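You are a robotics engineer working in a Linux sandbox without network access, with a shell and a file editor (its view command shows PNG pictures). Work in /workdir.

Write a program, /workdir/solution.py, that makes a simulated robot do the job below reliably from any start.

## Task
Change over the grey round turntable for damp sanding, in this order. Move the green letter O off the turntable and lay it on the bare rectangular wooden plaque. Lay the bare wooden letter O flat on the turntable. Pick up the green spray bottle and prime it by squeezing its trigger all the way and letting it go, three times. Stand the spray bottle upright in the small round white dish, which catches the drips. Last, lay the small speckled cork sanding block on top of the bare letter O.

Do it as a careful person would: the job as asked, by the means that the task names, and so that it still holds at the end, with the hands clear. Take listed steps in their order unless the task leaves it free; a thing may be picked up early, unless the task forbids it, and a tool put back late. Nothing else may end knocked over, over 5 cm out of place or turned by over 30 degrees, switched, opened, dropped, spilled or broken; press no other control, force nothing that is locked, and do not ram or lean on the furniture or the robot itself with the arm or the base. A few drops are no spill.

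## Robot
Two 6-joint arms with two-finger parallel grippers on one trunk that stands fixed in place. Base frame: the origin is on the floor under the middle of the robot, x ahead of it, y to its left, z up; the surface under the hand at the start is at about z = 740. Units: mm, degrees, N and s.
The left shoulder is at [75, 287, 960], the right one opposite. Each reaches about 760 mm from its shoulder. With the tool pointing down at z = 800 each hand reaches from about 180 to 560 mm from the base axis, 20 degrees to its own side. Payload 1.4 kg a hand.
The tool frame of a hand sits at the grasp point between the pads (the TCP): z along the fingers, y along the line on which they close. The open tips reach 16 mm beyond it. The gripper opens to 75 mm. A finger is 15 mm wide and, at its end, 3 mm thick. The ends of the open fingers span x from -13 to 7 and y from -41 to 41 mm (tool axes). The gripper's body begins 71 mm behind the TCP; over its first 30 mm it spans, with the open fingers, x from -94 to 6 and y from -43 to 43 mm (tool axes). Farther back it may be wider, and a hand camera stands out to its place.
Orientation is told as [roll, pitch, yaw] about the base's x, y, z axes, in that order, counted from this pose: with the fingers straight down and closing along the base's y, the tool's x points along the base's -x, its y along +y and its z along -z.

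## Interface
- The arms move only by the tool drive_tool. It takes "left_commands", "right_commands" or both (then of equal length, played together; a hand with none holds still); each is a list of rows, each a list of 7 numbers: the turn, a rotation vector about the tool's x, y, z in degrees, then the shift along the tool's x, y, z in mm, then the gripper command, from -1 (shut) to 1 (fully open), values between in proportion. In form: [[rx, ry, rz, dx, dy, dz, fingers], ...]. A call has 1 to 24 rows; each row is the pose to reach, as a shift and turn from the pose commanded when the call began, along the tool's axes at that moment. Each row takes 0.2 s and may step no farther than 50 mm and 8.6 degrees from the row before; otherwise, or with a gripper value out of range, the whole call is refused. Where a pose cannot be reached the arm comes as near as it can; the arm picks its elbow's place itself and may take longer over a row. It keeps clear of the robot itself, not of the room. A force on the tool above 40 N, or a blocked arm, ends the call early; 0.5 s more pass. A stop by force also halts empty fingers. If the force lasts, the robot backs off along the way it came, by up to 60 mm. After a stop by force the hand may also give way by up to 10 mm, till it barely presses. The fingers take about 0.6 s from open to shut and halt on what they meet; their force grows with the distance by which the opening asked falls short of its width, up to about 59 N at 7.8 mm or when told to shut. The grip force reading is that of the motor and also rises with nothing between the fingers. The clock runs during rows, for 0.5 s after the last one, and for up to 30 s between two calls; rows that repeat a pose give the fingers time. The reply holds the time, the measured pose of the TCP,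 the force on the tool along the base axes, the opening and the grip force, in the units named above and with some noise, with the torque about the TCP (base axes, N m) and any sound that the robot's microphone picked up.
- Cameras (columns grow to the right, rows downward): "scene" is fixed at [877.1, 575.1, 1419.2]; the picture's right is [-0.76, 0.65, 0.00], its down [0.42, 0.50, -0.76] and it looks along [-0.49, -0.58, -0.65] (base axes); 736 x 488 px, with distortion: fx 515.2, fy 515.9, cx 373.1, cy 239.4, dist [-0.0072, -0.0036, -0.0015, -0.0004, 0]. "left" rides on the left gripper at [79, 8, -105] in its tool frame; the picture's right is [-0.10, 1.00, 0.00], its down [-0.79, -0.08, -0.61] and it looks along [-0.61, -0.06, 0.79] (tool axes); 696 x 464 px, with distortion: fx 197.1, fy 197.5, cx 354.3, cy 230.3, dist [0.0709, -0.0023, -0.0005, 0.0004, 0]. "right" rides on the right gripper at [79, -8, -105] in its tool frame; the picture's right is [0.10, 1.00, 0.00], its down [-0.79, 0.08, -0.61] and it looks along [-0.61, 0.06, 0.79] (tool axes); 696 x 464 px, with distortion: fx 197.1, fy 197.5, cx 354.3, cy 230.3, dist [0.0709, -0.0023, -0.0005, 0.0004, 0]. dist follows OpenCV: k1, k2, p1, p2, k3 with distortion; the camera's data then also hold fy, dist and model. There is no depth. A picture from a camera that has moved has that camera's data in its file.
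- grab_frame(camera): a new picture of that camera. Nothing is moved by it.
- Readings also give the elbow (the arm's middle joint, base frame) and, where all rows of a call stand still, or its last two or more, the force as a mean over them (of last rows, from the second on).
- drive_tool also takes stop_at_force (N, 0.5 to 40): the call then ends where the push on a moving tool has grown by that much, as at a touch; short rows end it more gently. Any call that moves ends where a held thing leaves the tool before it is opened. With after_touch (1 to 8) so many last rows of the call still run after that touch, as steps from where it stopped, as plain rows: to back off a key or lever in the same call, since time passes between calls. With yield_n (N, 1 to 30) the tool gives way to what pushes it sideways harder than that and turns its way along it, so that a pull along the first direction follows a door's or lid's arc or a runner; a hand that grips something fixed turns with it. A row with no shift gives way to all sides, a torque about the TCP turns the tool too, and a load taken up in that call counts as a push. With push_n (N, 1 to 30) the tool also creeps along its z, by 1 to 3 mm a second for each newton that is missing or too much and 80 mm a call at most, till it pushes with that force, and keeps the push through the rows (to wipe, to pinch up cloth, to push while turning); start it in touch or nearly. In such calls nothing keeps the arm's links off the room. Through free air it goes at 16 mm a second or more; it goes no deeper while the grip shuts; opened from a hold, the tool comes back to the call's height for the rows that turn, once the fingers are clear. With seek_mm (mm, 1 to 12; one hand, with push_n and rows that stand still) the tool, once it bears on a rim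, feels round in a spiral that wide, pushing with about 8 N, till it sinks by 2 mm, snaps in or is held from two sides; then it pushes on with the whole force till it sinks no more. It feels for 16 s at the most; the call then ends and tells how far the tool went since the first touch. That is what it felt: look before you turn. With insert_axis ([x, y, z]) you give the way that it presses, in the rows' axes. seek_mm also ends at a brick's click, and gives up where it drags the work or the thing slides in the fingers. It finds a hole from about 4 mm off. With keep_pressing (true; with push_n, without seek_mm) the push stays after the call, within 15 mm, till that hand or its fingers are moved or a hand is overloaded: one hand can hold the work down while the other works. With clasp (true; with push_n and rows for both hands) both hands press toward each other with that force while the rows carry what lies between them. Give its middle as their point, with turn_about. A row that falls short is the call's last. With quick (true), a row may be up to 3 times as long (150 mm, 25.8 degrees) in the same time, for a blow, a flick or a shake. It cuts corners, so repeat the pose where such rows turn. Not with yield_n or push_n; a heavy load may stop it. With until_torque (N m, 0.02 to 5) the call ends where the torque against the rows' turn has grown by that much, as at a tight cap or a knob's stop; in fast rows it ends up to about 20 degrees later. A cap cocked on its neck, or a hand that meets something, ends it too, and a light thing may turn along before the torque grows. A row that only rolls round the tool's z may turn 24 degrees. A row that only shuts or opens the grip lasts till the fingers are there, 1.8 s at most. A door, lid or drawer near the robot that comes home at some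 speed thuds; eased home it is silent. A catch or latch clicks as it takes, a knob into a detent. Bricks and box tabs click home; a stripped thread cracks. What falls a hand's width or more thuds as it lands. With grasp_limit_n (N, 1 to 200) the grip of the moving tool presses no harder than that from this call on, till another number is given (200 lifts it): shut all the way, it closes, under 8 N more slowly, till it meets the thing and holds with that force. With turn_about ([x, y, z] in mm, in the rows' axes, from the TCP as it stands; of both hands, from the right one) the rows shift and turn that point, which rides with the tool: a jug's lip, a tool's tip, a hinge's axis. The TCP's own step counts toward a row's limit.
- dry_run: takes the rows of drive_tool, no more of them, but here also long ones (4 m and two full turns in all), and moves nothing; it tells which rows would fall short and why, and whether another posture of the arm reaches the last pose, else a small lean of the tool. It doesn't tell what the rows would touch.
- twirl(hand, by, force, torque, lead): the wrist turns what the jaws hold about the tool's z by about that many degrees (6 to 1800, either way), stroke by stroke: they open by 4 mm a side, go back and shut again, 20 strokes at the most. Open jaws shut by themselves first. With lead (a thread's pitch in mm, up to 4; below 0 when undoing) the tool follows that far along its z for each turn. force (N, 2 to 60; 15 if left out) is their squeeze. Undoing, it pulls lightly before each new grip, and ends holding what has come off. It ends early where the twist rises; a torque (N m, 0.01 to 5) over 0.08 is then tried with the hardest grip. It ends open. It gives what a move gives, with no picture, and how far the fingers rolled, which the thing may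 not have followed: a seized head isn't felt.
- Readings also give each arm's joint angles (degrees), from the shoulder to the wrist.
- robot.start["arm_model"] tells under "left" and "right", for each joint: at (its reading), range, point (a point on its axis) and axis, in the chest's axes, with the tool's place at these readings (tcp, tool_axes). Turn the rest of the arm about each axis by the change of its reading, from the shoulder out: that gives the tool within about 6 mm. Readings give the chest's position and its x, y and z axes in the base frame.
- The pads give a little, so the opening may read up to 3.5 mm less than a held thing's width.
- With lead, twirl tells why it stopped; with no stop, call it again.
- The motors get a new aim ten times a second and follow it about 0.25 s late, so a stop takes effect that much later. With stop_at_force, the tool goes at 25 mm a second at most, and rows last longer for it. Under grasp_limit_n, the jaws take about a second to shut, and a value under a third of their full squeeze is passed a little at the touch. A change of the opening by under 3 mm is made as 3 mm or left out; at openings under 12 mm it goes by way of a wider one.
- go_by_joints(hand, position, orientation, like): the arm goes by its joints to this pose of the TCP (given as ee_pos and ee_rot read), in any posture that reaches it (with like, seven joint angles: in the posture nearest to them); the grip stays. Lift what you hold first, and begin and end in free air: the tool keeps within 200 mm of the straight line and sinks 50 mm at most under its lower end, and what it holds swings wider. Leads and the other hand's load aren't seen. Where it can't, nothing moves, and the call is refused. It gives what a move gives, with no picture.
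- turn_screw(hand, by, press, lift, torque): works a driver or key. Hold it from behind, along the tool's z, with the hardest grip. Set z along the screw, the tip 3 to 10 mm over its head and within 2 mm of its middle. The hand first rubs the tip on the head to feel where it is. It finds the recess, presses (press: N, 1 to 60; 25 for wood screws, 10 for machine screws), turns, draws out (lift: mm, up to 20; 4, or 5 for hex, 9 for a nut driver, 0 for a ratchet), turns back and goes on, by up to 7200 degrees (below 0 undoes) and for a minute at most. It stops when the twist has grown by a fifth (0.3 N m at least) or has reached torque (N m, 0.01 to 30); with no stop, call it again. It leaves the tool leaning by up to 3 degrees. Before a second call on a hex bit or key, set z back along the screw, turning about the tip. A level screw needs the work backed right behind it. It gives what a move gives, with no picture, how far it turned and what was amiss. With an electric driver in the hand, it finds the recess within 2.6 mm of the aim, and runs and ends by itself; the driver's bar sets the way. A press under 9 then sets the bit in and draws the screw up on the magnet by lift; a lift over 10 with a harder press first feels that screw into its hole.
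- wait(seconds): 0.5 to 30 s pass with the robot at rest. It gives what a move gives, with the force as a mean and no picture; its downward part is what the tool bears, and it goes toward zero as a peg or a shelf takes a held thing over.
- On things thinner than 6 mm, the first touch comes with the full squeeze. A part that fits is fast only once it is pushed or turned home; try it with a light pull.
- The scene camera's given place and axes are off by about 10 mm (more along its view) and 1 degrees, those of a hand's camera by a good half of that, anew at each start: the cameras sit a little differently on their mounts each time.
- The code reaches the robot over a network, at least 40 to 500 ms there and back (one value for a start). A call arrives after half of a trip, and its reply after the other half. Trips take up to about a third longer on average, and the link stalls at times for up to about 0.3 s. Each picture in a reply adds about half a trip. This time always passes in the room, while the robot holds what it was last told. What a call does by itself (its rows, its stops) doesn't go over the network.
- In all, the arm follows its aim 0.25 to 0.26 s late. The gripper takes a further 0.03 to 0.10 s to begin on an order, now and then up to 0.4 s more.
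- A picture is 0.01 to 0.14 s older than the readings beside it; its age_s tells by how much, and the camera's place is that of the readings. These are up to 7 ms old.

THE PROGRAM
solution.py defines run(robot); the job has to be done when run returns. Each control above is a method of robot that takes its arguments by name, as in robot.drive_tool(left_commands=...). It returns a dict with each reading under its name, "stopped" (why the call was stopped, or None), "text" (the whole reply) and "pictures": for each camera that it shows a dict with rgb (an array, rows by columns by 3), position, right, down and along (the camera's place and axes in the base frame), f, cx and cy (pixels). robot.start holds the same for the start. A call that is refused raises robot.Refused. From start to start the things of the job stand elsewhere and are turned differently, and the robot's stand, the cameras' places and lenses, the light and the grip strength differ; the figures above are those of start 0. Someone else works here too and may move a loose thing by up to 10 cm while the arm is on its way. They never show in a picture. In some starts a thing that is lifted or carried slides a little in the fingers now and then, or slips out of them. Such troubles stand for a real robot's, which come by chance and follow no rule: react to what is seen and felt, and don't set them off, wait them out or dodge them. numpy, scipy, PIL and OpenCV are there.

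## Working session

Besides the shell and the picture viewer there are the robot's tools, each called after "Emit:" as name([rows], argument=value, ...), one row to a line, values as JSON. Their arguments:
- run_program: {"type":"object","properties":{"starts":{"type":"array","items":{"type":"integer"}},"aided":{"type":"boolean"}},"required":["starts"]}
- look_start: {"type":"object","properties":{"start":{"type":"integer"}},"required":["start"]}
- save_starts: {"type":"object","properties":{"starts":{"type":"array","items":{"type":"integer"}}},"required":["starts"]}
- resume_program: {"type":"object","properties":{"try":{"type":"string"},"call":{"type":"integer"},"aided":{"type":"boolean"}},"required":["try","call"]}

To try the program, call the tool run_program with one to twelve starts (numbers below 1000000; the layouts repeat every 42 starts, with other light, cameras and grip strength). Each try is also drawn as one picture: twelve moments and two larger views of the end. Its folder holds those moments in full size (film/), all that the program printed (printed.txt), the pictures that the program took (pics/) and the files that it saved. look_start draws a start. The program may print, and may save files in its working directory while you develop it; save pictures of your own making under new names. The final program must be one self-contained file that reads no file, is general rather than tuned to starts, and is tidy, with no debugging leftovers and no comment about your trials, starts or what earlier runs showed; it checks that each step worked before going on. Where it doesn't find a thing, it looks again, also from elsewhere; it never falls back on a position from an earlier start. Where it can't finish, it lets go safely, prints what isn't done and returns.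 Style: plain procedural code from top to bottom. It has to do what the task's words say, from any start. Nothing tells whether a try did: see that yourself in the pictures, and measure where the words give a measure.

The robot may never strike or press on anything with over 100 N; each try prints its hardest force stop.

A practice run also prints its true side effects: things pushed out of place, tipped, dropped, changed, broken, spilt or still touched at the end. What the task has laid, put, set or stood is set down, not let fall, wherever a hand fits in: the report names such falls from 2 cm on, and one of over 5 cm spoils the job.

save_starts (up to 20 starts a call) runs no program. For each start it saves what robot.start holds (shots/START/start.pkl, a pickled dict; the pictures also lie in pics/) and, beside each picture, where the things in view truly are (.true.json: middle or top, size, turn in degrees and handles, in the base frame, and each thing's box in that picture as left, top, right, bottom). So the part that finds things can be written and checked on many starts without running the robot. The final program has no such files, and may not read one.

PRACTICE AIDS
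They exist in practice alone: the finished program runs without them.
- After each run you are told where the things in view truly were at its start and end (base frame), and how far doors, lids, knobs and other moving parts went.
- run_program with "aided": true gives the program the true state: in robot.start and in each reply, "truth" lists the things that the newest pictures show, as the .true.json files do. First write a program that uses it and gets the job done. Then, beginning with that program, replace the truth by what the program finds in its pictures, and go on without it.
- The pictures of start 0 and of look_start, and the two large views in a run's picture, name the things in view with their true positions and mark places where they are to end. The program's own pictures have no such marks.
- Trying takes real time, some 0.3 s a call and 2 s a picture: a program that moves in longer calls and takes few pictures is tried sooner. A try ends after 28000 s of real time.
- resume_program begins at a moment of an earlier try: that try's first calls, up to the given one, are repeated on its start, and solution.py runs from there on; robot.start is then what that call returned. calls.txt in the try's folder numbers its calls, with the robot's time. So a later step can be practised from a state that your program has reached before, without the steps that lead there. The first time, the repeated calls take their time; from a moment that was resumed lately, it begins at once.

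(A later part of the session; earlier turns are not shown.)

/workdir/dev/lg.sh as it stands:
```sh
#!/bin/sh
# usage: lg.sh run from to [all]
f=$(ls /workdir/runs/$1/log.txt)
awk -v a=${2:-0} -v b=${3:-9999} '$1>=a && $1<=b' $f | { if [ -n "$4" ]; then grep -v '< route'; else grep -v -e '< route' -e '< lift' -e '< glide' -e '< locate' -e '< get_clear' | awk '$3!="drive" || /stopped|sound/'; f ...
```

Emit:
run_program(starts=[37,79,121,457,34,76,118,71], aided=true)

```text
start 37: the program ran to its end; ended at 609 s after 332 calls; force stops 0; side effects: none; picture: runs/042_start37/film.png
truly, at the start (base frame, mm): ring letter middle [631.0, -230.0, 813.0], turned -129.0 degrees; bare plaque middle [726.0, -80.0, 749.0], turned 137.0 degrees; bare oh letter middle [277.0, -153.0, 755.0], turned -44.0 degrees; banding wheel top top [636.0, -198.0, 798.0], turned -135.0 degrees; water mister middle [595.0, 51.0, 852.0], turned 163.0 degrees; small spray bottle trigger middle [624.0, 42.0, 920.0], turned to -0.0 degrees (shut 0.0, open 20.0); mixing dish middle [738.0, 222.0, 754.0], turned 171.0 degrees; sanding block middle [442.0, -91.0, 755.0], turned -21.0 degrees; mosaic letter middle [171.0, -492.0, 755.0], turned -135.0 degrees; stencilled tee letter middle [258.0, -400.0, 755.0], turned -135.0 degrees; jar lid middle [355.0, -659.0, 819.0], turned 160.0 degrees; tub lid middle [117.0, -667.0, 789.0], turned 171.0 degrees; sage paint jar middle [355.0, -659.0, 782.0], turned 160.0 degrees; grey paintbrush middle [492.0, -567.0, 746.0], turned -57.0 degrees; black paintbrush middle [298.0, -824.0, 829.0], turned -174.0 degrees; crumpled glove middle [458.0, -684.0, 746.0]
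truly, at the end (base frame, mm): ring letter middle [740.0, -45.0, 773.0], turned -68.0 degrees; bare plaque middle [728.0, -82.0, 749.0], turned 137.0 degrees; bare oh letter middle [636.0, -199.0, 813.0], turned -80.0 degrees; banding wheel top top [636.0, -198.0, 798.0], turned -136.0 degrees; water mister middle [747.0, 225.0, 862.0], turned 172.0 degrees; small spray bottle trigger middle [777.0, 224.0, 930.0], turned to -0.0 degrees (shut 0.0, open 20.0); mixing dish middle [739.0, 222.0, 754.0], turned 170.0 degrees; sanding block middle [640.0, -199.0, 844.0], turned 9.0 degrees; jar lid middle [355.0, -659.0, 819.0], turned 160.0 degrees; mosaic letter middle [171.0, -492.0, 755.0], turned -135.0 degrees; stencilled tee letter middle [258.0, -400.0, 755.0], turned -135.0 degrees; tub lid middle [117.0, -667.0, 789.0], turned 171.0 degrees; sage paint jar middle [355.0, -659.0, 782.0], turned 160.0 degrees; filler tub middle [117.0, -667.0, 765.0], turned 171.0 degrees; black paintbrush middle [298.0, -824.0, 829.0], turned -174.0 degrees; jar lid middle [149.0, -810.0, 805.0], turned -142.0 degrees
truly, parts that move: small spray bottle trigger turns from 0 (shut) to 20 (open) degrees: -0 at the start, -0 to 20 on the way, -0 at the end; banding wheel head turns from 0 (shut) to 360 (open) degrees: 0 at the start, -2.1 to 0 on the way, -1.2 at the end; glue gun trigger turns from 0 (shut) to 22 (open) degrees: -0 at the start, -0 to -0 on the way, -0 at the end
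The turntable is changed over.

start 79: the program ran to its end; ended at 566 s after 364 calls; force stops 0; side effects: none; picture: runs/042_start79/film.png
truly, at the start (base frame, mm): ring letter middle [631.0, -230.0, 813.0], turned -129.0 degrees; bare plaque middle [726.0, -80.0, 749.0], turned 137.0 degrees; bare oh letter middle [277.0, -153.0, 755.0], turned -44.0 degrees; banding wheel top top [636.0, -198.0, 798.0], turned -135.0 degrees; water mister middle [595.0, 51.0, 852.0], turned 163.0 degrees; small spray bottle trigger middle [624.0, 42.0, 920.0], turned to -0.0 degrees (shut 0.0, open 20.0); mixing dish middle [738.0, 222.0, 754.0], turned 171.0 degrees; sanding block middle [442.0, -91.0, 755.0], turned -21.0 degrees; mosaic letter middle [171.0, -492.0, 755.0], turned -135.0 degrees; stencilled tee letter middle [258.0, -400.0, 755.0], turned -135.0 degrees; jar lid middle [355.0, -659.0, 819.0], turned 160.0 degrees; tub lid middle [117.0, -667.0, 789.0], turned 171.0 degrees; sage paint jar middle [355.0, -659.0, 782.0], turned 160.0 degrees; grey paintbrush middle [492.0, -567.0, 746.0], turned -57.0 degrees; black paintbrush middle [298.0, -824.0, 829.0], turned -174.0 degrees; jar lid middle [149.0, -810.0, 805.0], turned -142.0 degrees
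truly, at the end (base frame, mm): ring letter middle [739.0, -43.0, 773.0], turned -67.0 degrees; bare plaque middle [730.0, -82.0, 749.0], turned 137.0 degrees; bare oh letter middle [638.0, -196.0, 813.0], turned -94.0 degrees; banding wheel top top [636.0, -198.0, 798.0], turned -134.0 degrees; water mister middle [745.0, 220.0, 862.0], turned 169.0 degrees; small spray bottle trigger middle [775.0, 215.0, 930.0], turned to -0.0 degrees (shut 0.0, open 20.0); mixing dish middle [737.0, 221.0, 754.0], turned 171.0 degrees; sanding block middle [643.0, -197.0, 844.0], turned -7.0 degrees; jar lid middle [355.0, -659.0, 819.0], turned 160.0 degrees; mosaic letter middle [171.0, -492.0, 755.0], turned -135.0 degrees; stencilled tee letter middle [258.0, -400.0, 755.0], turned -135.0 degrees; tub lid middle [117.0, -667.0, 789.0], turned 171.0 degrees; sage paint jar middle [355.0, -659.0, 782.0], turned 160.0 degrees; filler tub middle [117.0, -667.0, 765.0], turned 171.0 degrees; black paintbrush middle [298.0, -824.0, 829.0], turned -174.0 degrees; jar lid middle [149.0, -810.0, 805.0], turned -142.0 degrees
truly, parts that move: small spray bottle trigger turns from 0 (shut) to 20 (open) degrees: -0 at the start, -0 to 20 on the way, -0 at the end; banding wheel head turns from 0 (shut) to 360 (open) degrees: 0 at the start, -3.4 to 1.4 on the way, 1.4 at the end; glue gun trigger turns from 0 (shut) to 22 (open) degrees: -0 at the start, -0 to -0 on the way, -0 at the end
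Trouble: the bare O slipped out of the right hand
Trouble: the right hand did not come in line with the turntable
The turntable is changed over.

start 121: the program ran to its end; ended at 527 s after 338 calls; force stops 0; side effects: none; picture: runs/042_start121/film.png
truly, at the start (base frame, mm): ring letter middle [631.0, -230.0, 813.0], turned -129.0 degrees; bare plaque middle [725.0, -81.0, 749.0], turned 137.0 degrees; bare oh letter middle [277.0, -153.0, 755.0], turned -44.0 degrees; banding wheel top top [636.0, -198.0, 798.0], turned -135.0 degrees; water mister middle [595.0, 51.0, 852.0], turned 163.0 degrees; small spray bottle trigger middle [624.0, 42.0, 920.0], turned to -0.0 degrees (shut 0.0, open 20.0); mixing dish middle [738.0, 222.0, 754.0], turned 171.0 degrees; sanding block middle [442.0, -91.0, 755.0], turned -21.0 degrees; stencilled tee letter middle [257.0, -400.0, 755.0], turned -135.0 degrees; banding wheel head middle [636.0, -198.0, 792.0], turned to 0.0 degrees (shut 0.0, open 360.0); banding wheel middle [636.0, -198.0, 762.0], turned -135.0 degrees; mosaic letter middle [170.0, -492.0, 755.0], turned -135.0 degrees
truly, at the end (base frame, mm): ring letter middle [734.0, -41.0, 773.0], turned -69.0 degrees; bare plaque middle [729.0, -82.0, 749.0], turned 137.0 degrees; bare oh letter middle [638.0, -200.0, 813.0], turned -96.0 degrees; banding wheel top top [636.0, -198.0, 798.0], turned -135.0 degrees; water mister middle [749.0, 220.0, 862.0], turned 172.0 degrees; small spray bottle trigger middle [778.0, 215.0, 930.0], turned to -0.0 degrees (shut 0.0, open 20.0); mixing dish middle [741.0, 222.0, 754.0], turned 170.0 degrees; sanding block middle [643.0, -201.0, 844.0], turned -4.0 degrees; jar lid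 middle [355.0, -659.0, 819.0], turned 160.0 degrees; mosaic letter middle [170.0, -492.0, 755.0], turned -135.0 degrees; stencilled tee letter middle [257.0, -400.0, 755.0], turned -135.0 degrees; tub lid middle [117.0, -667.0, 789.0], turned 171.0 degrees; sage paint jar middle [355.0, -659.0, 782.0], turned 160.0 degrees; filler tub middle [117.0, -667.0, 765.0], turned 171.0 degrees; stencilled serif letter middle [-21.0, -535.0, 755.0], turned -135.0 degrees; black paintbrush middle [298.0, -824.0, 829.0], turned -174.0 degrees
truly, parts that move: small spray bottle trigger turns from 0 (shut) to 20 (open) degrees: -0 at the start, -0 to 20 on the way, -0 at the end; banding wheel head turns from 0 (shut) to 360 (open) degrees: 0 at the start, -4.5 to 0.2 on the way, 0.2 at the end; glue gun trigger turns from 0 (shut) to 22 (open) degrees: -0 at the start, -0 to -0 on the way, -0 at the end; glue gun switch slides from 0 (shut) to 16 (open) mm: 0 at the start, 0 to 0 on the way, 0 at the end
The turntable is changed over.

start 457: the program ran to its end; ended at 752 s after 381 calls; force stops 0; side effects: none; picture: runs/042_start457/film.png
truly, at the start (base frame, mm): ring letter middle [631.0, -230.0, 813.0], turned -129.0 degrees; bare plaque middle [726.0, -80.0, 749.0], turned 137.0 degrees; bare oh letter middle [277.0, -153.0, 755.0], turned -44.0 degrees; banding wheel top top [636.0, -198.0, 798.0], turned -135.0 degrees; water mister middle [595.0, 51.0, 852.0], turned 163.0 degrees; small spray bottle trigger middle [624.0, 42.0, 920.0], turned to -0.0 degrees (shut 0.0, open 20.0); mixing dish middle [738.0, 222.0, 754.0], turned 171.0 degrees; sanding block middle [442.0, -91.0, 755.0], turned -21.0 degrees; mosaic letter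 middle [171.0, -492.0, 755.0], turned -135.0 degrees; stencilled tee letter middle [258.0, -400.0, 755.0], turned -135.0 degrees; jar lid middle [355.0, -659.0, 819.0], turned 160.0 degrees; tub lid middle [117.0, -667.0, 789.0], turned 171.0 degrees; sage paint jar middle [355.0, -659.0, 782.0], turned 160.0 degrees; filler tub middle [117.0, -667.0, 765.0], turned 171.0 degrees; stencilled serif letter middle [-21.0, -535.0, 755.0], turned -135.0 degrees; grey paintbrush middle [492.0, -567.0, 746.0], turned -57.0 degrees
truly, at the end (base frame, mm): ring letter middle [732.0, -42.0, 773.0], turned -71.0 degrees; bare plaque middle [729.0, -82.0, 749.0], turned 137.0 degrees; bare oh letter middle [635.0, -197.0, 813.0], turned -97.0 degrees; banding wheel top top [636.0, -198.0, 798.0], turned -139.0 degrees; water mister middle [749.0, 226.0, 862.0], turned 173.0 degrees; small spray bottle trigger middle [779.0, 227.0, 930.0], turned to -0.0 degrees (shut 0.0, open 20.0); mixing dish middle [741.0, 221.0, 754.0], turned 171.0 degrees; sanding block middle [641.0, -199.0, 844.0], turned -10.0 degrees; jar lid middle [355.0, -659.0, 819.0], turned 160.0 degrees; mosaic letter middle [171.0, -492.0, 755.0], turned -135.0 degrees; stencilled tee letter middle [258.0, -400.0, 755.0], turned -135.0 degrees; tub lid middle [117.0, -667.0, 789.0], turned 171.0 degrees; sage paint jar middle [355.0, -659.0, 782.0], turned 160.0 degrees; filler tub middle [117.0, -667.0, 765.0], turned 171.0 degrees; black paintbrush middle [298.0, -824.0, 829.0], turned -174.0 degrees; stencilled serif letter middle [-21.0, -535.0, 755.0], turned -135.0 degrees
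truly, parts that move: small spray bottle trigger turns from 0 (shut) to 20 (open) degrees: -0 at the start, -0 to 20 on the way, -0 at the end; banding wheel head turns from 0 (shut) to 360 (open) degrees: 0 at the start, -5.6 to 0.2 on the way, -3.6 at the end; glue gun trigger turns from 0 (shut) to 22 (open) degrees: -0 at the start, -0 to -0 on the way, -0 at the end
The turntable is changed over.

start 34: the program ran to its end; ended at 535 s after 272 calls; force stops 0; side effects: none; picture: runs/042_start34/film.png
truly, at the start (base frame, mm): ring letter middle [615.0, -147.0, 813.0], turned -172.0 degrees; bare plaque middle [728.0, -44.0, 749.0], turned -63.0 degrees; bare oh letter middle [397.0, -115.0, 755.0], turned 167.0 degrees; banding wheel top top [601.0, -163.0, 798.0], turned -135.0 degrees; water mister middle [470.0, 178.0, 852.0], turned -33.0 degrees; small spray bottle trigger middle [444.0, 194.0, 920.0], turned to -0.0 degrees (shut 0.0, open 20.0); mixing dish middle [610.0, 245.0, 754.0], turned -46.0 degrees; sanding block middle [293.0, 12.0, 755.0], turned -128.0 degrees; stencilled tee letter middle [222.0, -365.0, 755.0], turned -135.0 degrees; banding wheel head middle [601.0, -163.0, 792.0], turned to 0.0 degrees (shut 0.0, open 360.0); banding wheel middle [601.0, -163.0, 762.0], turned -135.0 degrees; mosaic letter middle [135.0, -457.0, 755.0], turned -135.0 degrees
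truly, at the end (base frame, mm): ring letter middle [735.0, -30.0, 773.0], turned -132.0 degrees; bare plaque middle [731.0, -46.0, 749.0], turned -63.0 degrees; bare oh letter middle [599.0, -164.0, 813.0], turned 160.0 degrees; water mister middle [601.0, 243.0, 861.0], turned -4.0 degrees; small spray bottle trigger middle [570.0, 243.0, 929.0], turned to -0.0 degrees (shut 0.0, open 20.0); mixing dish middle [609.0, 246.0, 754.0], turned -47.0 degrees; sanding block middle [604.0, -163.0, 844.0], turned -115.0 degrees; jar lid middle [319.0, -624.0, 819.0], turned 160.0 degrees; sage paint jar middle [319.0, -624.0, 782.0], turned 160.0 degrees; mosaic letter middle [135.0, -457.0, 755.0], turned -135.0 degrees; stencilled tee letter middle [222.0, -365.0, 755.0], turned -135.0 degrees; tub lid middle [81.0, -632.0, 789.0], turned 171.0 degrees; filler tub middle [81.0, -632.0, 765.0], turned 171.0 degrees; black paintbrush middle [263.0, -789.0, 829.0], turned -174.0 degrees; jar lid middle [114.0, -775.0, 805.0], turned -142.0 degrees; grey paintbrush middle [457.0, -532.0, 746.0], turned -57.0 degrees
truly, parts that move: small spray bottle trigger turns from 0 (shut) to 20 (open) degrees: -0 at the start, -0 to 20 on the way, -0 at the end; banding wheel head turns from 0 (shut) to 360 (open) degrees: 0 at the start, -7.9 to 0.2 on the way, -7.9 at the end
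The turntable is changed over.

start 76: the program ran to its end; ended at 740 s after 329 calls; force stops 0; side effects: none; picture: runs/042_start76/film.png
truly, at the start (base frame, mm): ring letter middle [615.0, -147.0, 813.0], turned -172.0 degrees; bare plaque middle [728.0, -44.0, 749.0], turned -63.0 degrees; bare oh letter middle [397.0, -115.0, 755.0], turned 167.0 degrees; banding wheel top top [601.0, -163.0, 798.0], turned -135.0 degrees; water mister middle [470.0, 178.0, 852.0], turned -33.0 degrees; small spray bottle trigger middle [444.0, 194.0, 920.0], turned to -0.0 degrees (shut 0.0, open 20.0); mixing dish middle [610.0, 245.0, 754.0], turned -46.0 degrees; sanding block middle [293.0, 12.0, 755.0], turned -128.0 degrees; stencilled tee letter middle [222.0, -365.0, 755.0], turned -135.0 degrees; banding wheel head middle [601.0, -163.0, 792.0], turned to 0.0 degrees (shut 0.0, open 360.0); banding wheel middle [601.0, -163.0, 762.0], turned -135.0 degrees; mosaic letter middle [135.0, -457.0, 755.0], turned -135.0 degrees
truly, at the end (base frame, mm): ring letter middle [720.0, -8.0, 773.0], turned 106.0 degrees; bare plaque middle [731.0, -45.0, 749.0], turned -64.0 degrees; bare oh letter middle [603.0, -163.0, 813.0], turned 128.0 degrees; water mister middle [601.0, 246.0, 861.0], turned -3.0 degrees; small spray bottle trigger middle [570.0, 249.0, 929.0], turned to -0.0 degrees (shut 0.0, open 20.0); mixing dish middle [609.0, 245.0, 754.0], turned -46.0 degrees; sanding block middle [604.0, -162.0, 844.0], turned -138.0 degrees; jar lid middle [319.0, -624.0, 819.0], turned 160.0 degrees; sage paint jar middle [319.0, -624.0, 782.0], turned 160.0 degrees; mosaic letter middle [135.0, -457.0, 755.0], turned -135.0 degrees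; stencilled tee letter middle [222.0, -365.0, 755.0], turned -135.0 degrees; tub lid middle [81.0, -632.0, 789.0], turned 171.0 degrees; filler tub middle [81.0, -632.0, 765.0], turned 171.0 degrees; black paintbrush middle [263.0, -789.0, 829.0], turned -174.0 degrees; grey paintbrush middle [457.0, -532.0, 746.0], turned -57.0 degrees; jar lid middle [114.0, -775.0, 805.0], turned -142.0 degrees
truly, parts that move: small spray bottle trigger turns from 0 (shut) to 20 (open) degrees: -0 at the start, -0 to 20 on the way, -0 at the end; banding wheel head turns from 0 (shut) to 360 (open) degrees: 0 at the start, -10.2 to 0 on the way, -10.2 at the end
The turntable is changed over.

start 118: the program ran to its end; ended at 466 s after 261 calls; force stops 0; side effects: none; picture: runs/042_start118/film.png
truly, at the start (base frame, mm): ring letter middle [615.0, -147.0, 813.0], turned -172.0 degrees; bare plaque middle [728.0, -44.0, 749.0], turned -63.0 degrees; bare oh letter middle [397.0, -115.0, 755.0], turned 167.0 degrees; banding wheel top top [601.0, -163.0, 798.0], turned -135.0 degrees; water mister middle [470.0, 178.0, 852.0], turned -33.0 degrees; small spray bottle trigger middle [444.0, 194.0, 920.0], turned to -0.0 degrees (shut 0.0, open 20.0); mixing dish middle [610.0, 245.0, 754.0], turned -46.0 degrees; sanding block middle [293.0, 12.0, 755.0], turned -128.0 degrees; stencilled tee letter middle [222.0, -365.0, 755.0], turned -135.0 degrees; banding wheel head middle [601.0, -163.0, 792.0], turned to 0.0 degrees (shut 0.0, open 360.0); banding wheel middle [601.0, -163.0, 762.0], turned -135.0 degrees; mosaic letter middle [135.0, -457.0, 755.0], turned -135.0 degrees
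truly, at the end (base frame, mm): ring letter middle [721.0, -19.0, 773.0], turned 113.0 degrees; bare plaque middle [730.0, -44.0, 749.0], turned -64.0 degrees; bare oh letter middle [602.0, -166.0, 813.0], turned 163.0 degrees; water mister middle [601.0, 243.0, 861.0], turned -2.0 degrees; small spray bottle trigger middle [570.0, 243.0, 929.0], turned to -0.0 degrees (shut 0.0, open 20.0); mixing dish middle [611.0, 246.0, 754.0], turned -46.0 degrees; sanding block middle [604.0, -166.0, 844.0], turned -128.0 degrees; jar lid middle [319.0, -624.0, 819.0], turned 160.0 degrees; sage paint jar middle [319.0, -624.0, 782.0], turned 160.0 degrees; mosaic letter middle [135.0, -457.0, 755.0], turned -135.0 degrees; stencilled tee letter middle [222.0, -365.0, 755.0], turned -135.0 degrees; tub lid middle [81.0, -632.0, 789.0], turned 171.0 degrees; filler tub middle [81.0, -632.0, 765.0], turned 171.0 degrees; black paintbrush middle [263.0, -789.0, 829.0], turned -174.0 degrees; grey paintbrush middle [457.0, -532.0, 746.0], turned -57.0 degrees; jar lid middle [114.0, -775.0, 805.0], turned -142.0 degrees
truly, parts that move: small spray bottle trigger turns from 0 (shut) to 20 (open) degrees: -0 at the start, -0 to 20 on the way, -0 at the end; banding wheel head turns from 0 (shut) to 360 (open) degrees: 0 at the start, -4 to 0 on the way, -3.2 at the end
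The turntable is changed over.

start 71: the program ran to its end; ended at 550 s after 385 calls; force stops 0; side effects: none; picture: runs/042_start71/film.png
truly, at the start (base frame, mm): ring letter middle [605.0, -146.0, 813.0], turned 21.0 degrees; bare plaque middle [726.0, -47.0, 749.0], turned -61.0 degrees; bare oh letter middle [280.0, -83.0, 755.0], turned 29.0 degrees; banding wheel top top [601.0, -163.0, 798.0], turned -135.0 degrees; water mister middle [586.0, 71.0, 852.0], turned -37.0 degrees; small spray bottle trigger middle [562.0, 90.0, 920.0], turned to -0.0 degrees (shut 0.0, open 20.0); mixing dish middle [554.0, 258.0, 754.0], turned 109.0 degrees; sanding block middle [422.0, -16.0, 755.0], turned -153.0 degrees; stencilled tee letter middle [222.0, -365.0, 755.0], turned -135.0 degrees; banding wheel head middle [601.0, -163.0, 792.0], turned to -0.0 degrees (shut 0.0, open 360.0); banding wheel middle [601.0, -163.0, 762.0], turned -135.0 degrees; mosaic letter middle [135.0, -457.0, 755.0], turned -135.0 degrees
truly, at the end (base frame, mm): ring letter middle [725.0, -45.0, 773.0], turned 36.0 degrees; bare plaque middle [727.0, -49.0, 749.0], turned -62.0 degrees; bare oh letter middle [603.0, -161.0, 813.0], turned -40.0 degrees; water mister middle [545.0, 259.0, 861.0], turned -2.0 degrees; small spray bottle trigger middle [514.0, 262.0, 929.0], turned to -0.0 degrees (shut 0.0, open 20.0); mixing dish middle [554.0, 258.0, 754.0], turned 109.0 degrees; sanding block middle [604.0, -162.0, 844.0], turned -132.0 degrees; jar lid middle [319.0, -624.0, 819.0], turned 160.0 degrees; sage paint jar middle [319.0, -624.0, 782.0], turned 160.0 degrees; mosaic letter middle [135.0, -457.0, 755.0], turned -135.0 degrees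; tub lid middle [81.0, -632.0, 789.0], turned 171.0 degrees; stencilled tee letter middle [222.0, -365.0, 755.0], turned -135.0 degrees; filler tub middle [81.0, -632.0, 765.0], turned 171.0 degrees; black paintbrush middle [263.0, -789.0, 829.0], turned -174.0 degrees; jar lid middle [114.0, -775.0, 805.0], turned -142.0 degrees; grey paintbrush middle [457.0, -532.0, 746.0], turned -57.0 degrees
truly, parts that move: small spray bottle trigger turns from 0 (shut) to 20 (open) degrees: -0 at the start, -0 to 20 on the way, -0 at the end; banding wheel head turns from 0 (shut) to 360 (open) degrees: -0 at the start, -0.1 to 1.5 on the way, 0.6 at the end; glue gun trigger turns from 0 (shut) to 22 (open) degrees: -0 at the start, -0 to -0 on the way, -0 at the end
Trouble: the bare O is not where it was
The turntable is changed over.
```

```bash
cd /workdir; grep -h "plan \['green\|push" runs/042_start{76,118,34,71,457}/log.txt | cut -c1-170; W=190 dev/lg.sh 042_start76 28 150 | grep -v "home_in\|glide" | head -70
```

```text
 79 203.3 < plan ['green O'] cost 42.4 right [ 576.3 -153.3  824.9] h83 t37 spot [ 613.9 -145.1  799.5] 6.1s
 79 203.3 < plan ['green O'] cost 42.4 right [ 576.3 -153.3  824.9] h83 t37 spot [ 613.9 -145.1  799.5] 6.5s
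 79 203.3 < plan ['green O'] cost 42.4 right [ 576.3 -153.3  824.9] h83 t37 spot [ 613.9 -145.1  799.5] 6.4s
110 283.4 < plan ['green O'] cost 28.8 right [ 583.9 -116.9  827.7] h23 t60 spot False 6.9s
141 352.9 < best_push ['green O', 'plaque'] gain 31 left [664.4  37.7 778.3] h4 t56 seat [61.4  1.3] -> [ 29.3 -14.9] 0.2s
162 405.4 < push_on ['green O', 'plaque'] seat [38.  -6.9] 4.1s
 34  72.5 < plan ['green O'] cost 38.2 right [ 576.5 -153.8  822.6] h91 t60 spot False 7.7s
 34  72.5 < plan ['green O'] cost 38.2 right [ 576.5 -153.8  822.6] h91 t60 spot False 8.2s
 34  72.5 < plan ['green O'] cost 38.2 right [ 576.5 -153.8  822.6] h91 t60 spot False 8.5s
 70 159.2 < best_push ['green O', 'plaque'] gain 13 left [675.5  31.5 778.7] h0 t60 seat [52.5 -1.4] -> [ 19.3 -15.4] 0.2s
 91 201.7 < push_on ['green O', 'plaque'] seat [26.7 -2.8] 2.0s
 56 131.0 < plan ['green O'] cost 38.4 left [ 576.2 -136.3  825.9] h-70 t62 spot False 6.7s
 56 131.0 < plan ['green O'] cost 36.2 left [ 576.2 -136.3  825.9] h-70 t62 spot False 6.5s
 56 131.0 < plan ['green O'] cost 38.4 left [ 576.2 -136.3  825.9] h-70 t62 spot False 6.9s
 90 208.9 < best_push ['green O', 'plaque'] gain 23 left [674.7  33.6 778.6] h-2 t60 seat [49.8 -1.4] -> [ 10.4 -15.9] 0.2s
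106 235.4 < push_on ['green O', 'plaque'] seat [ 12.6 -11.5] 1.4s
 28  75.3 < plan ['green O'] cost 43.8 left [ 571.3 -154.9  825.2] h-68 t64 spot [ 607.3 -145.3  799.9] 6.6s
 28  75.3 < plan ['green O'] cost 18.3 left [ 567.4 -145.2  826. ] h-68 t60 spot False 6.6s
 96 158.6 < plan ['green O'] cost 18.3 left [ 567.6 -145.2  826.2] h-69 t60 spot False 6.3s
132 215.4 < best_push ['green O', 'plaque'] gain 21 left [680.6  31.3 778.2] h-36 t52 seat [33.8  0.8] -> [ 3.9 -1.8] 0.2s
149 241.2 < push_on ['green O', 'plaque'] seat [4.6 0.2] 3.5s
 65 164.1 < plan ['green O'] cost 67.5 right [ 618.7 -259.1  825.6] h-39 t60 spot False 4.4s
 65 164.1 < plan ['green O'] cost 30.3 right [ 647.  -186.7  825.5] h-39 t60 spot False 4.4s
121 260.7 < plan ['green O'] cost 30.3 right [ 647.9 -187.6  825.5] h-39 t60 spot False 5.1s
163 350.8 < best_push ['green O', 'plaque'] gain 28 left [660.9   3.9 778.1] h-26 t56 seat [ 59.2 -24. ] -> [ 24.7 -34.2] 0.2s
182 400.2 < push_on ['green O', 'plaque'] seat [ 25.5 -31.4] 4.8s
 29 88.4 < travel [right] [507. -280.2 1018. ] h-12 t39 miss [0.2 0.1 -1.2]
 31 90.0 look#7 right blo? | tur gre pla | (-2,3,0)
 33 97.0 < travel [left] [233.6 506.8 1050. ] h50 t20 miss [-0.4 -0.9 -0.6]
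 35 98.5 look#8 scene blo | tur gre bot bar dis pla blo | (-2,3,0) tur(1,10,1)
 38 109.6 < travel [left] [269.1 -56. 1018.1] h-35 t35 miss [0.2 -0.2 0.9]
 40 111.0 look#9 left tur blo? | tur gre bot bar pla | JUMP [tur] (-2,2,-0) tur(5,-2,1)
 42 119.9 < travel [right] [233.6 -506.8 1050. ] h-50 t20 miss [-1. 0.3 0.2]
 44 121.3 look#10 scene tur blo | tur gre bot bar dis pla blo | (-2,2,-0) tur(0,4,0)
 47 132.6 < travel [left] [534.1 351.2 1018.7] h31 t44 miss [-0.7 1.7 -1.5]
 49 134.1 look#11 left tur? blo? | dis | (-2,3,-0) tur(1,4,0)
 51 137.4 look#12 scene tur blo | tur gre bot bar dis pla blo | (-2,3,-0) tur(1,4,0)
 53 144.3 < travel [left] [259.8 395.1 1016. ] h18 t39 miss [-0.2 0.8 1.7]
 55 145.8 look#13 left tur blo? | tur gre bot dis pla | (-2,3,-0)
 57 150.3 look#14 scene blo | tur gre bot bar dis pla blo | (-2,3,-0)
 59 158.7 < travel [right] [221.2 -165.6 1015.9] h33 t32 miss [-0.4 -0.3 -1.5]
 61 160.1 look#15 right tur blo | tur gre bot bar dis pla blo | (-2,3,-0) tur(8,1,0)
 63 166.7 < travel [left] [233.6 506.8 1050. ] h50 t20 miss [0.1 -0.9 -0.2]
 65 168.1 look#16 scene tur blo | tur gre bot bar dis pla blo | (-2,4,0) tur(4,5,1)
 67 175.4 < travel [right] [412.6 -416.4 1017.7] h-0 t31 miss [-0.6 -1.1 0.3]
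 69 176.9 look#17 right tur blo? | tur gre bar dis | (-2,3,0) tur(4,3,1)
 71 179.8 look#18 scene blo | tur gre bot bar dis pla blo | (-2,4,0) tur(2,2,1)
 73 187.3 < travel [right] [527.3 -120.6 1015. ] h32 t41 miss [1.5 0.5 0.6]
 75 188.7 look#19 right blo? | gre bot dis pla | (-2,3,0) tur(2,2,1)
 77 192.1 look#20 scene blo | tur gre bar dis pla blo | (-2,3,0)
 77 192.1 look#21 left | |
 77 192.1 look#22 right | |
 77 192.1 look#23 scene | tur gre bot bar dis pla blo | (-2,4,0)
 77 192.1 look#24 left | tur bot bar pla blo | (-2,2,0)
 77 192.1 look#25 right | tur gre bot bar dis pla blo | (-1,3,-0)
 77 192.1 look#26 left | tur gre bot bar dis pla blo | (-2,3,0)
 77 192.1 look#27 right | tur gre bot bar dis pla blo | (-2,2,0)
 77 192.1 look#28 left | tur gre bot bar dis pla blo | (-2,3,0)
 77 192.1 look#29 scene | tur gre bot bar dis pla blo | (-2,3,-0)
 77 192.1 look#30 right | tur gre pla | (-2,3,-0)
 77 192.1 look#31 scene | tur gre bot bar dis pla blo | (-2,2,-0)
 77 192.1 look#32 left | tur gre bot bar pla | (-2,2,-0)
 77 192.1 look#33 scene | tur gre bot bar dis pla blo | (-2,2,-0)
 77 192.1 look#34 left | dis | (-2,2,-0)
 77 192.1 look#35 scene | tur gre bot bar dis pla blo | (-2,2,-0)
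 77 192.1 look#36 left | tur gre bot dis pla | (-2,3,-0)
 77 192.1 look#37 scene | tur gre bot bar dis pla blo | (-2,3,-0)
 77 192.1 look#38 right | tur gre bot bar dis pla blo | (-2,3,-0)
 77 192.1 look#39 scene | tur gre bot bar dis pla blo | (-2,3,-0)
 77 192.1 look#40 right | tur gre bar dis | (-2,3,-0)
 77 192.1 look#41 scene | tur gre bot bar dis pla blo | (-2,3,-0)
 77 192.1 look#42 right | tur gre bot dis pla | (-2,3,-0)
 77 192.1 look#43 scene | tur gre bar dis pla blo | (-3,3,-0)
 79 203.3 look#44 scene pla gre | tur gre bar dis pla blo | (-3,3,-0)
 79 203.3 < plan [green O] cost 42.4 right [576.3 -153.3 824.9] h83 t37 spot [613.9 -145.1 799.5]
 79 203.3 < plan [green O] cost 42.4 right [576.3 -153.3 824.9] h83 t37 spot [613.9 -145.1 799.5]
 79 203.3 < plan [green O] cost 42.4 right [576.3 -153.3 824.9] h83 t37 spot [613.9 -145.1 799.5]
 81 231.4 < travel [right] [576.3 -153.3 884.9] h83 t37 miss [-0.6 -0.5 0.1]
 84 234.4 look#45 right gre | tur gre bot bar dis pla blo | (-2,3,-0)
 87 238.8 look#46 right gre | tur gre bot bar dis pla | (-2,3,-0)
 92 250.1 look#47 right gre | tur gre bot bar pla blo | (-2,3,1) gre(1,-1,0 t9/9)
 92 250.1 < pick [right, green O]
 94 258.3 < travel [right] [595.5 -112.6 883.4] h20 t37 miss [-1.7 -1. -1.6]
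 96 259.8 look#48 right gre | tur gre dis pla | (-2,3,1) gre(0,-2,1 t1/1)
 98 262.6 look#49 scene | tur gre bot bar dis pla blo | (-2,2,0) gre(1,-1,0 t1/1)
101 266.7 look#50 right gre | tur gre dis pla | (-3,2,0) gre(0,-2,1 t1/1)
108 279.9 look#51 right gre | tur gre dis pla | (-3,3,1) WHEEL -3.4
108 279.9 < set_down [right, green O] True
110 283.4 look#52 scene gre | tur gre bot bar dis pla blo | (-3,3,1)
110 283.4 < plan [green O] cost 28.8 right [583.9 -116.9 827.7] h23 t60 spot False
112 295.6 < travel [right] [583.9 -116.9 887.7] h23 t60 miss [-0.4 0.3 -1.6]
115 298.8 look#53 right gre | tur gre | (-3,3,1)
118 304.5 look#54 right gre | tur gre | (-3,3,1)
123 315.9 look#55 right gre | tur gre | (-3,3,1) gre(1,-0,1 t1/2) tur(3,5,0)
123 315.9 < pick [right, green O]
125 323.7 < travel [right] [669.9 40.2 846.2] h18 t61 miss [-2.4 -0.7 -3. ]
```

View /workdir/runs/042_start76/film.png

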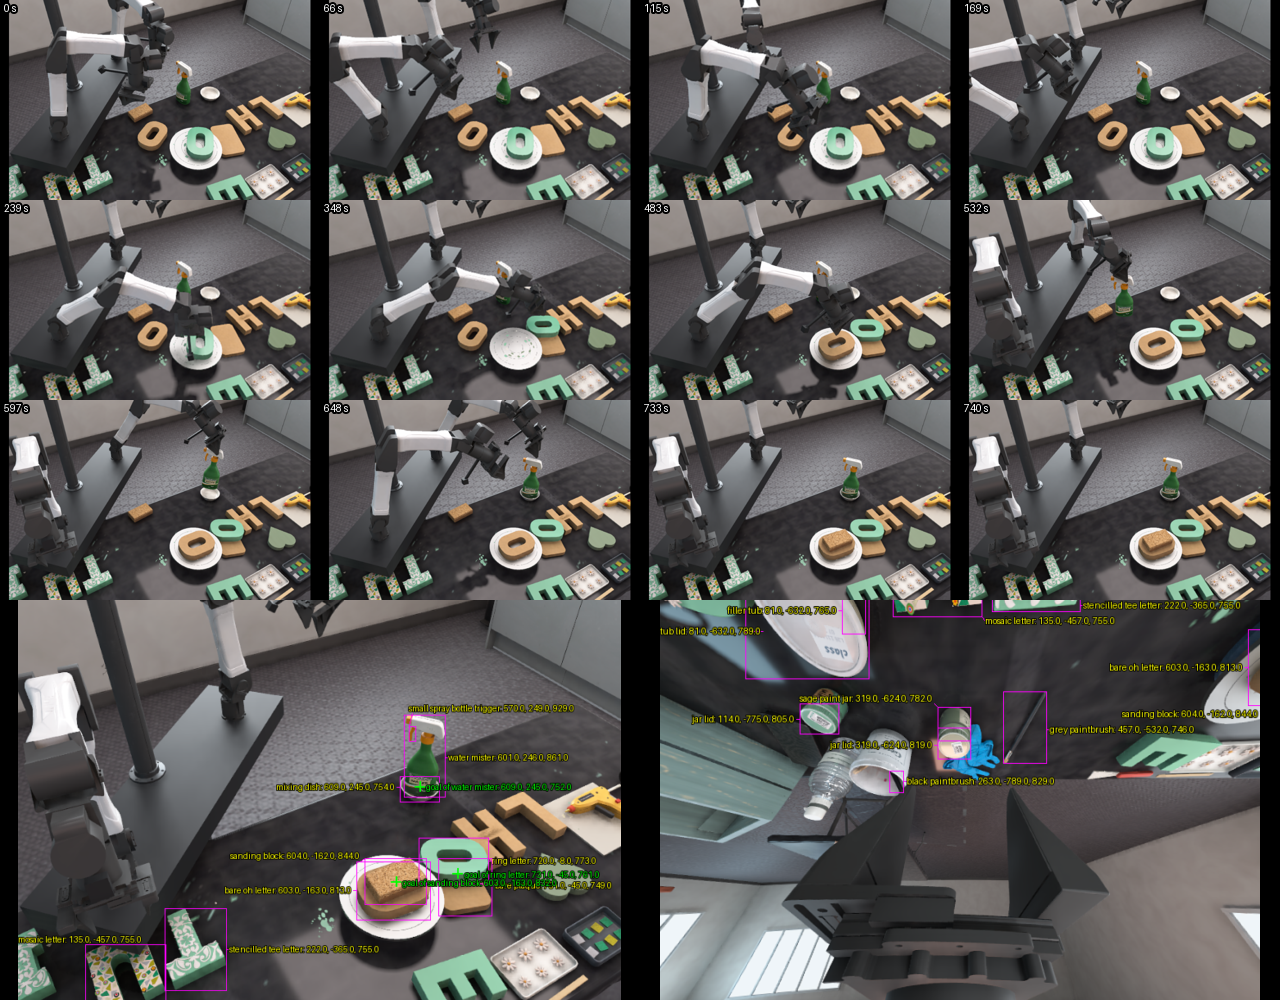

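```bash
cd /workdir; rm -rf src_v6; cp -r src src_v6; awk 'length>120' src/*.py
```

```text
(no output)
```

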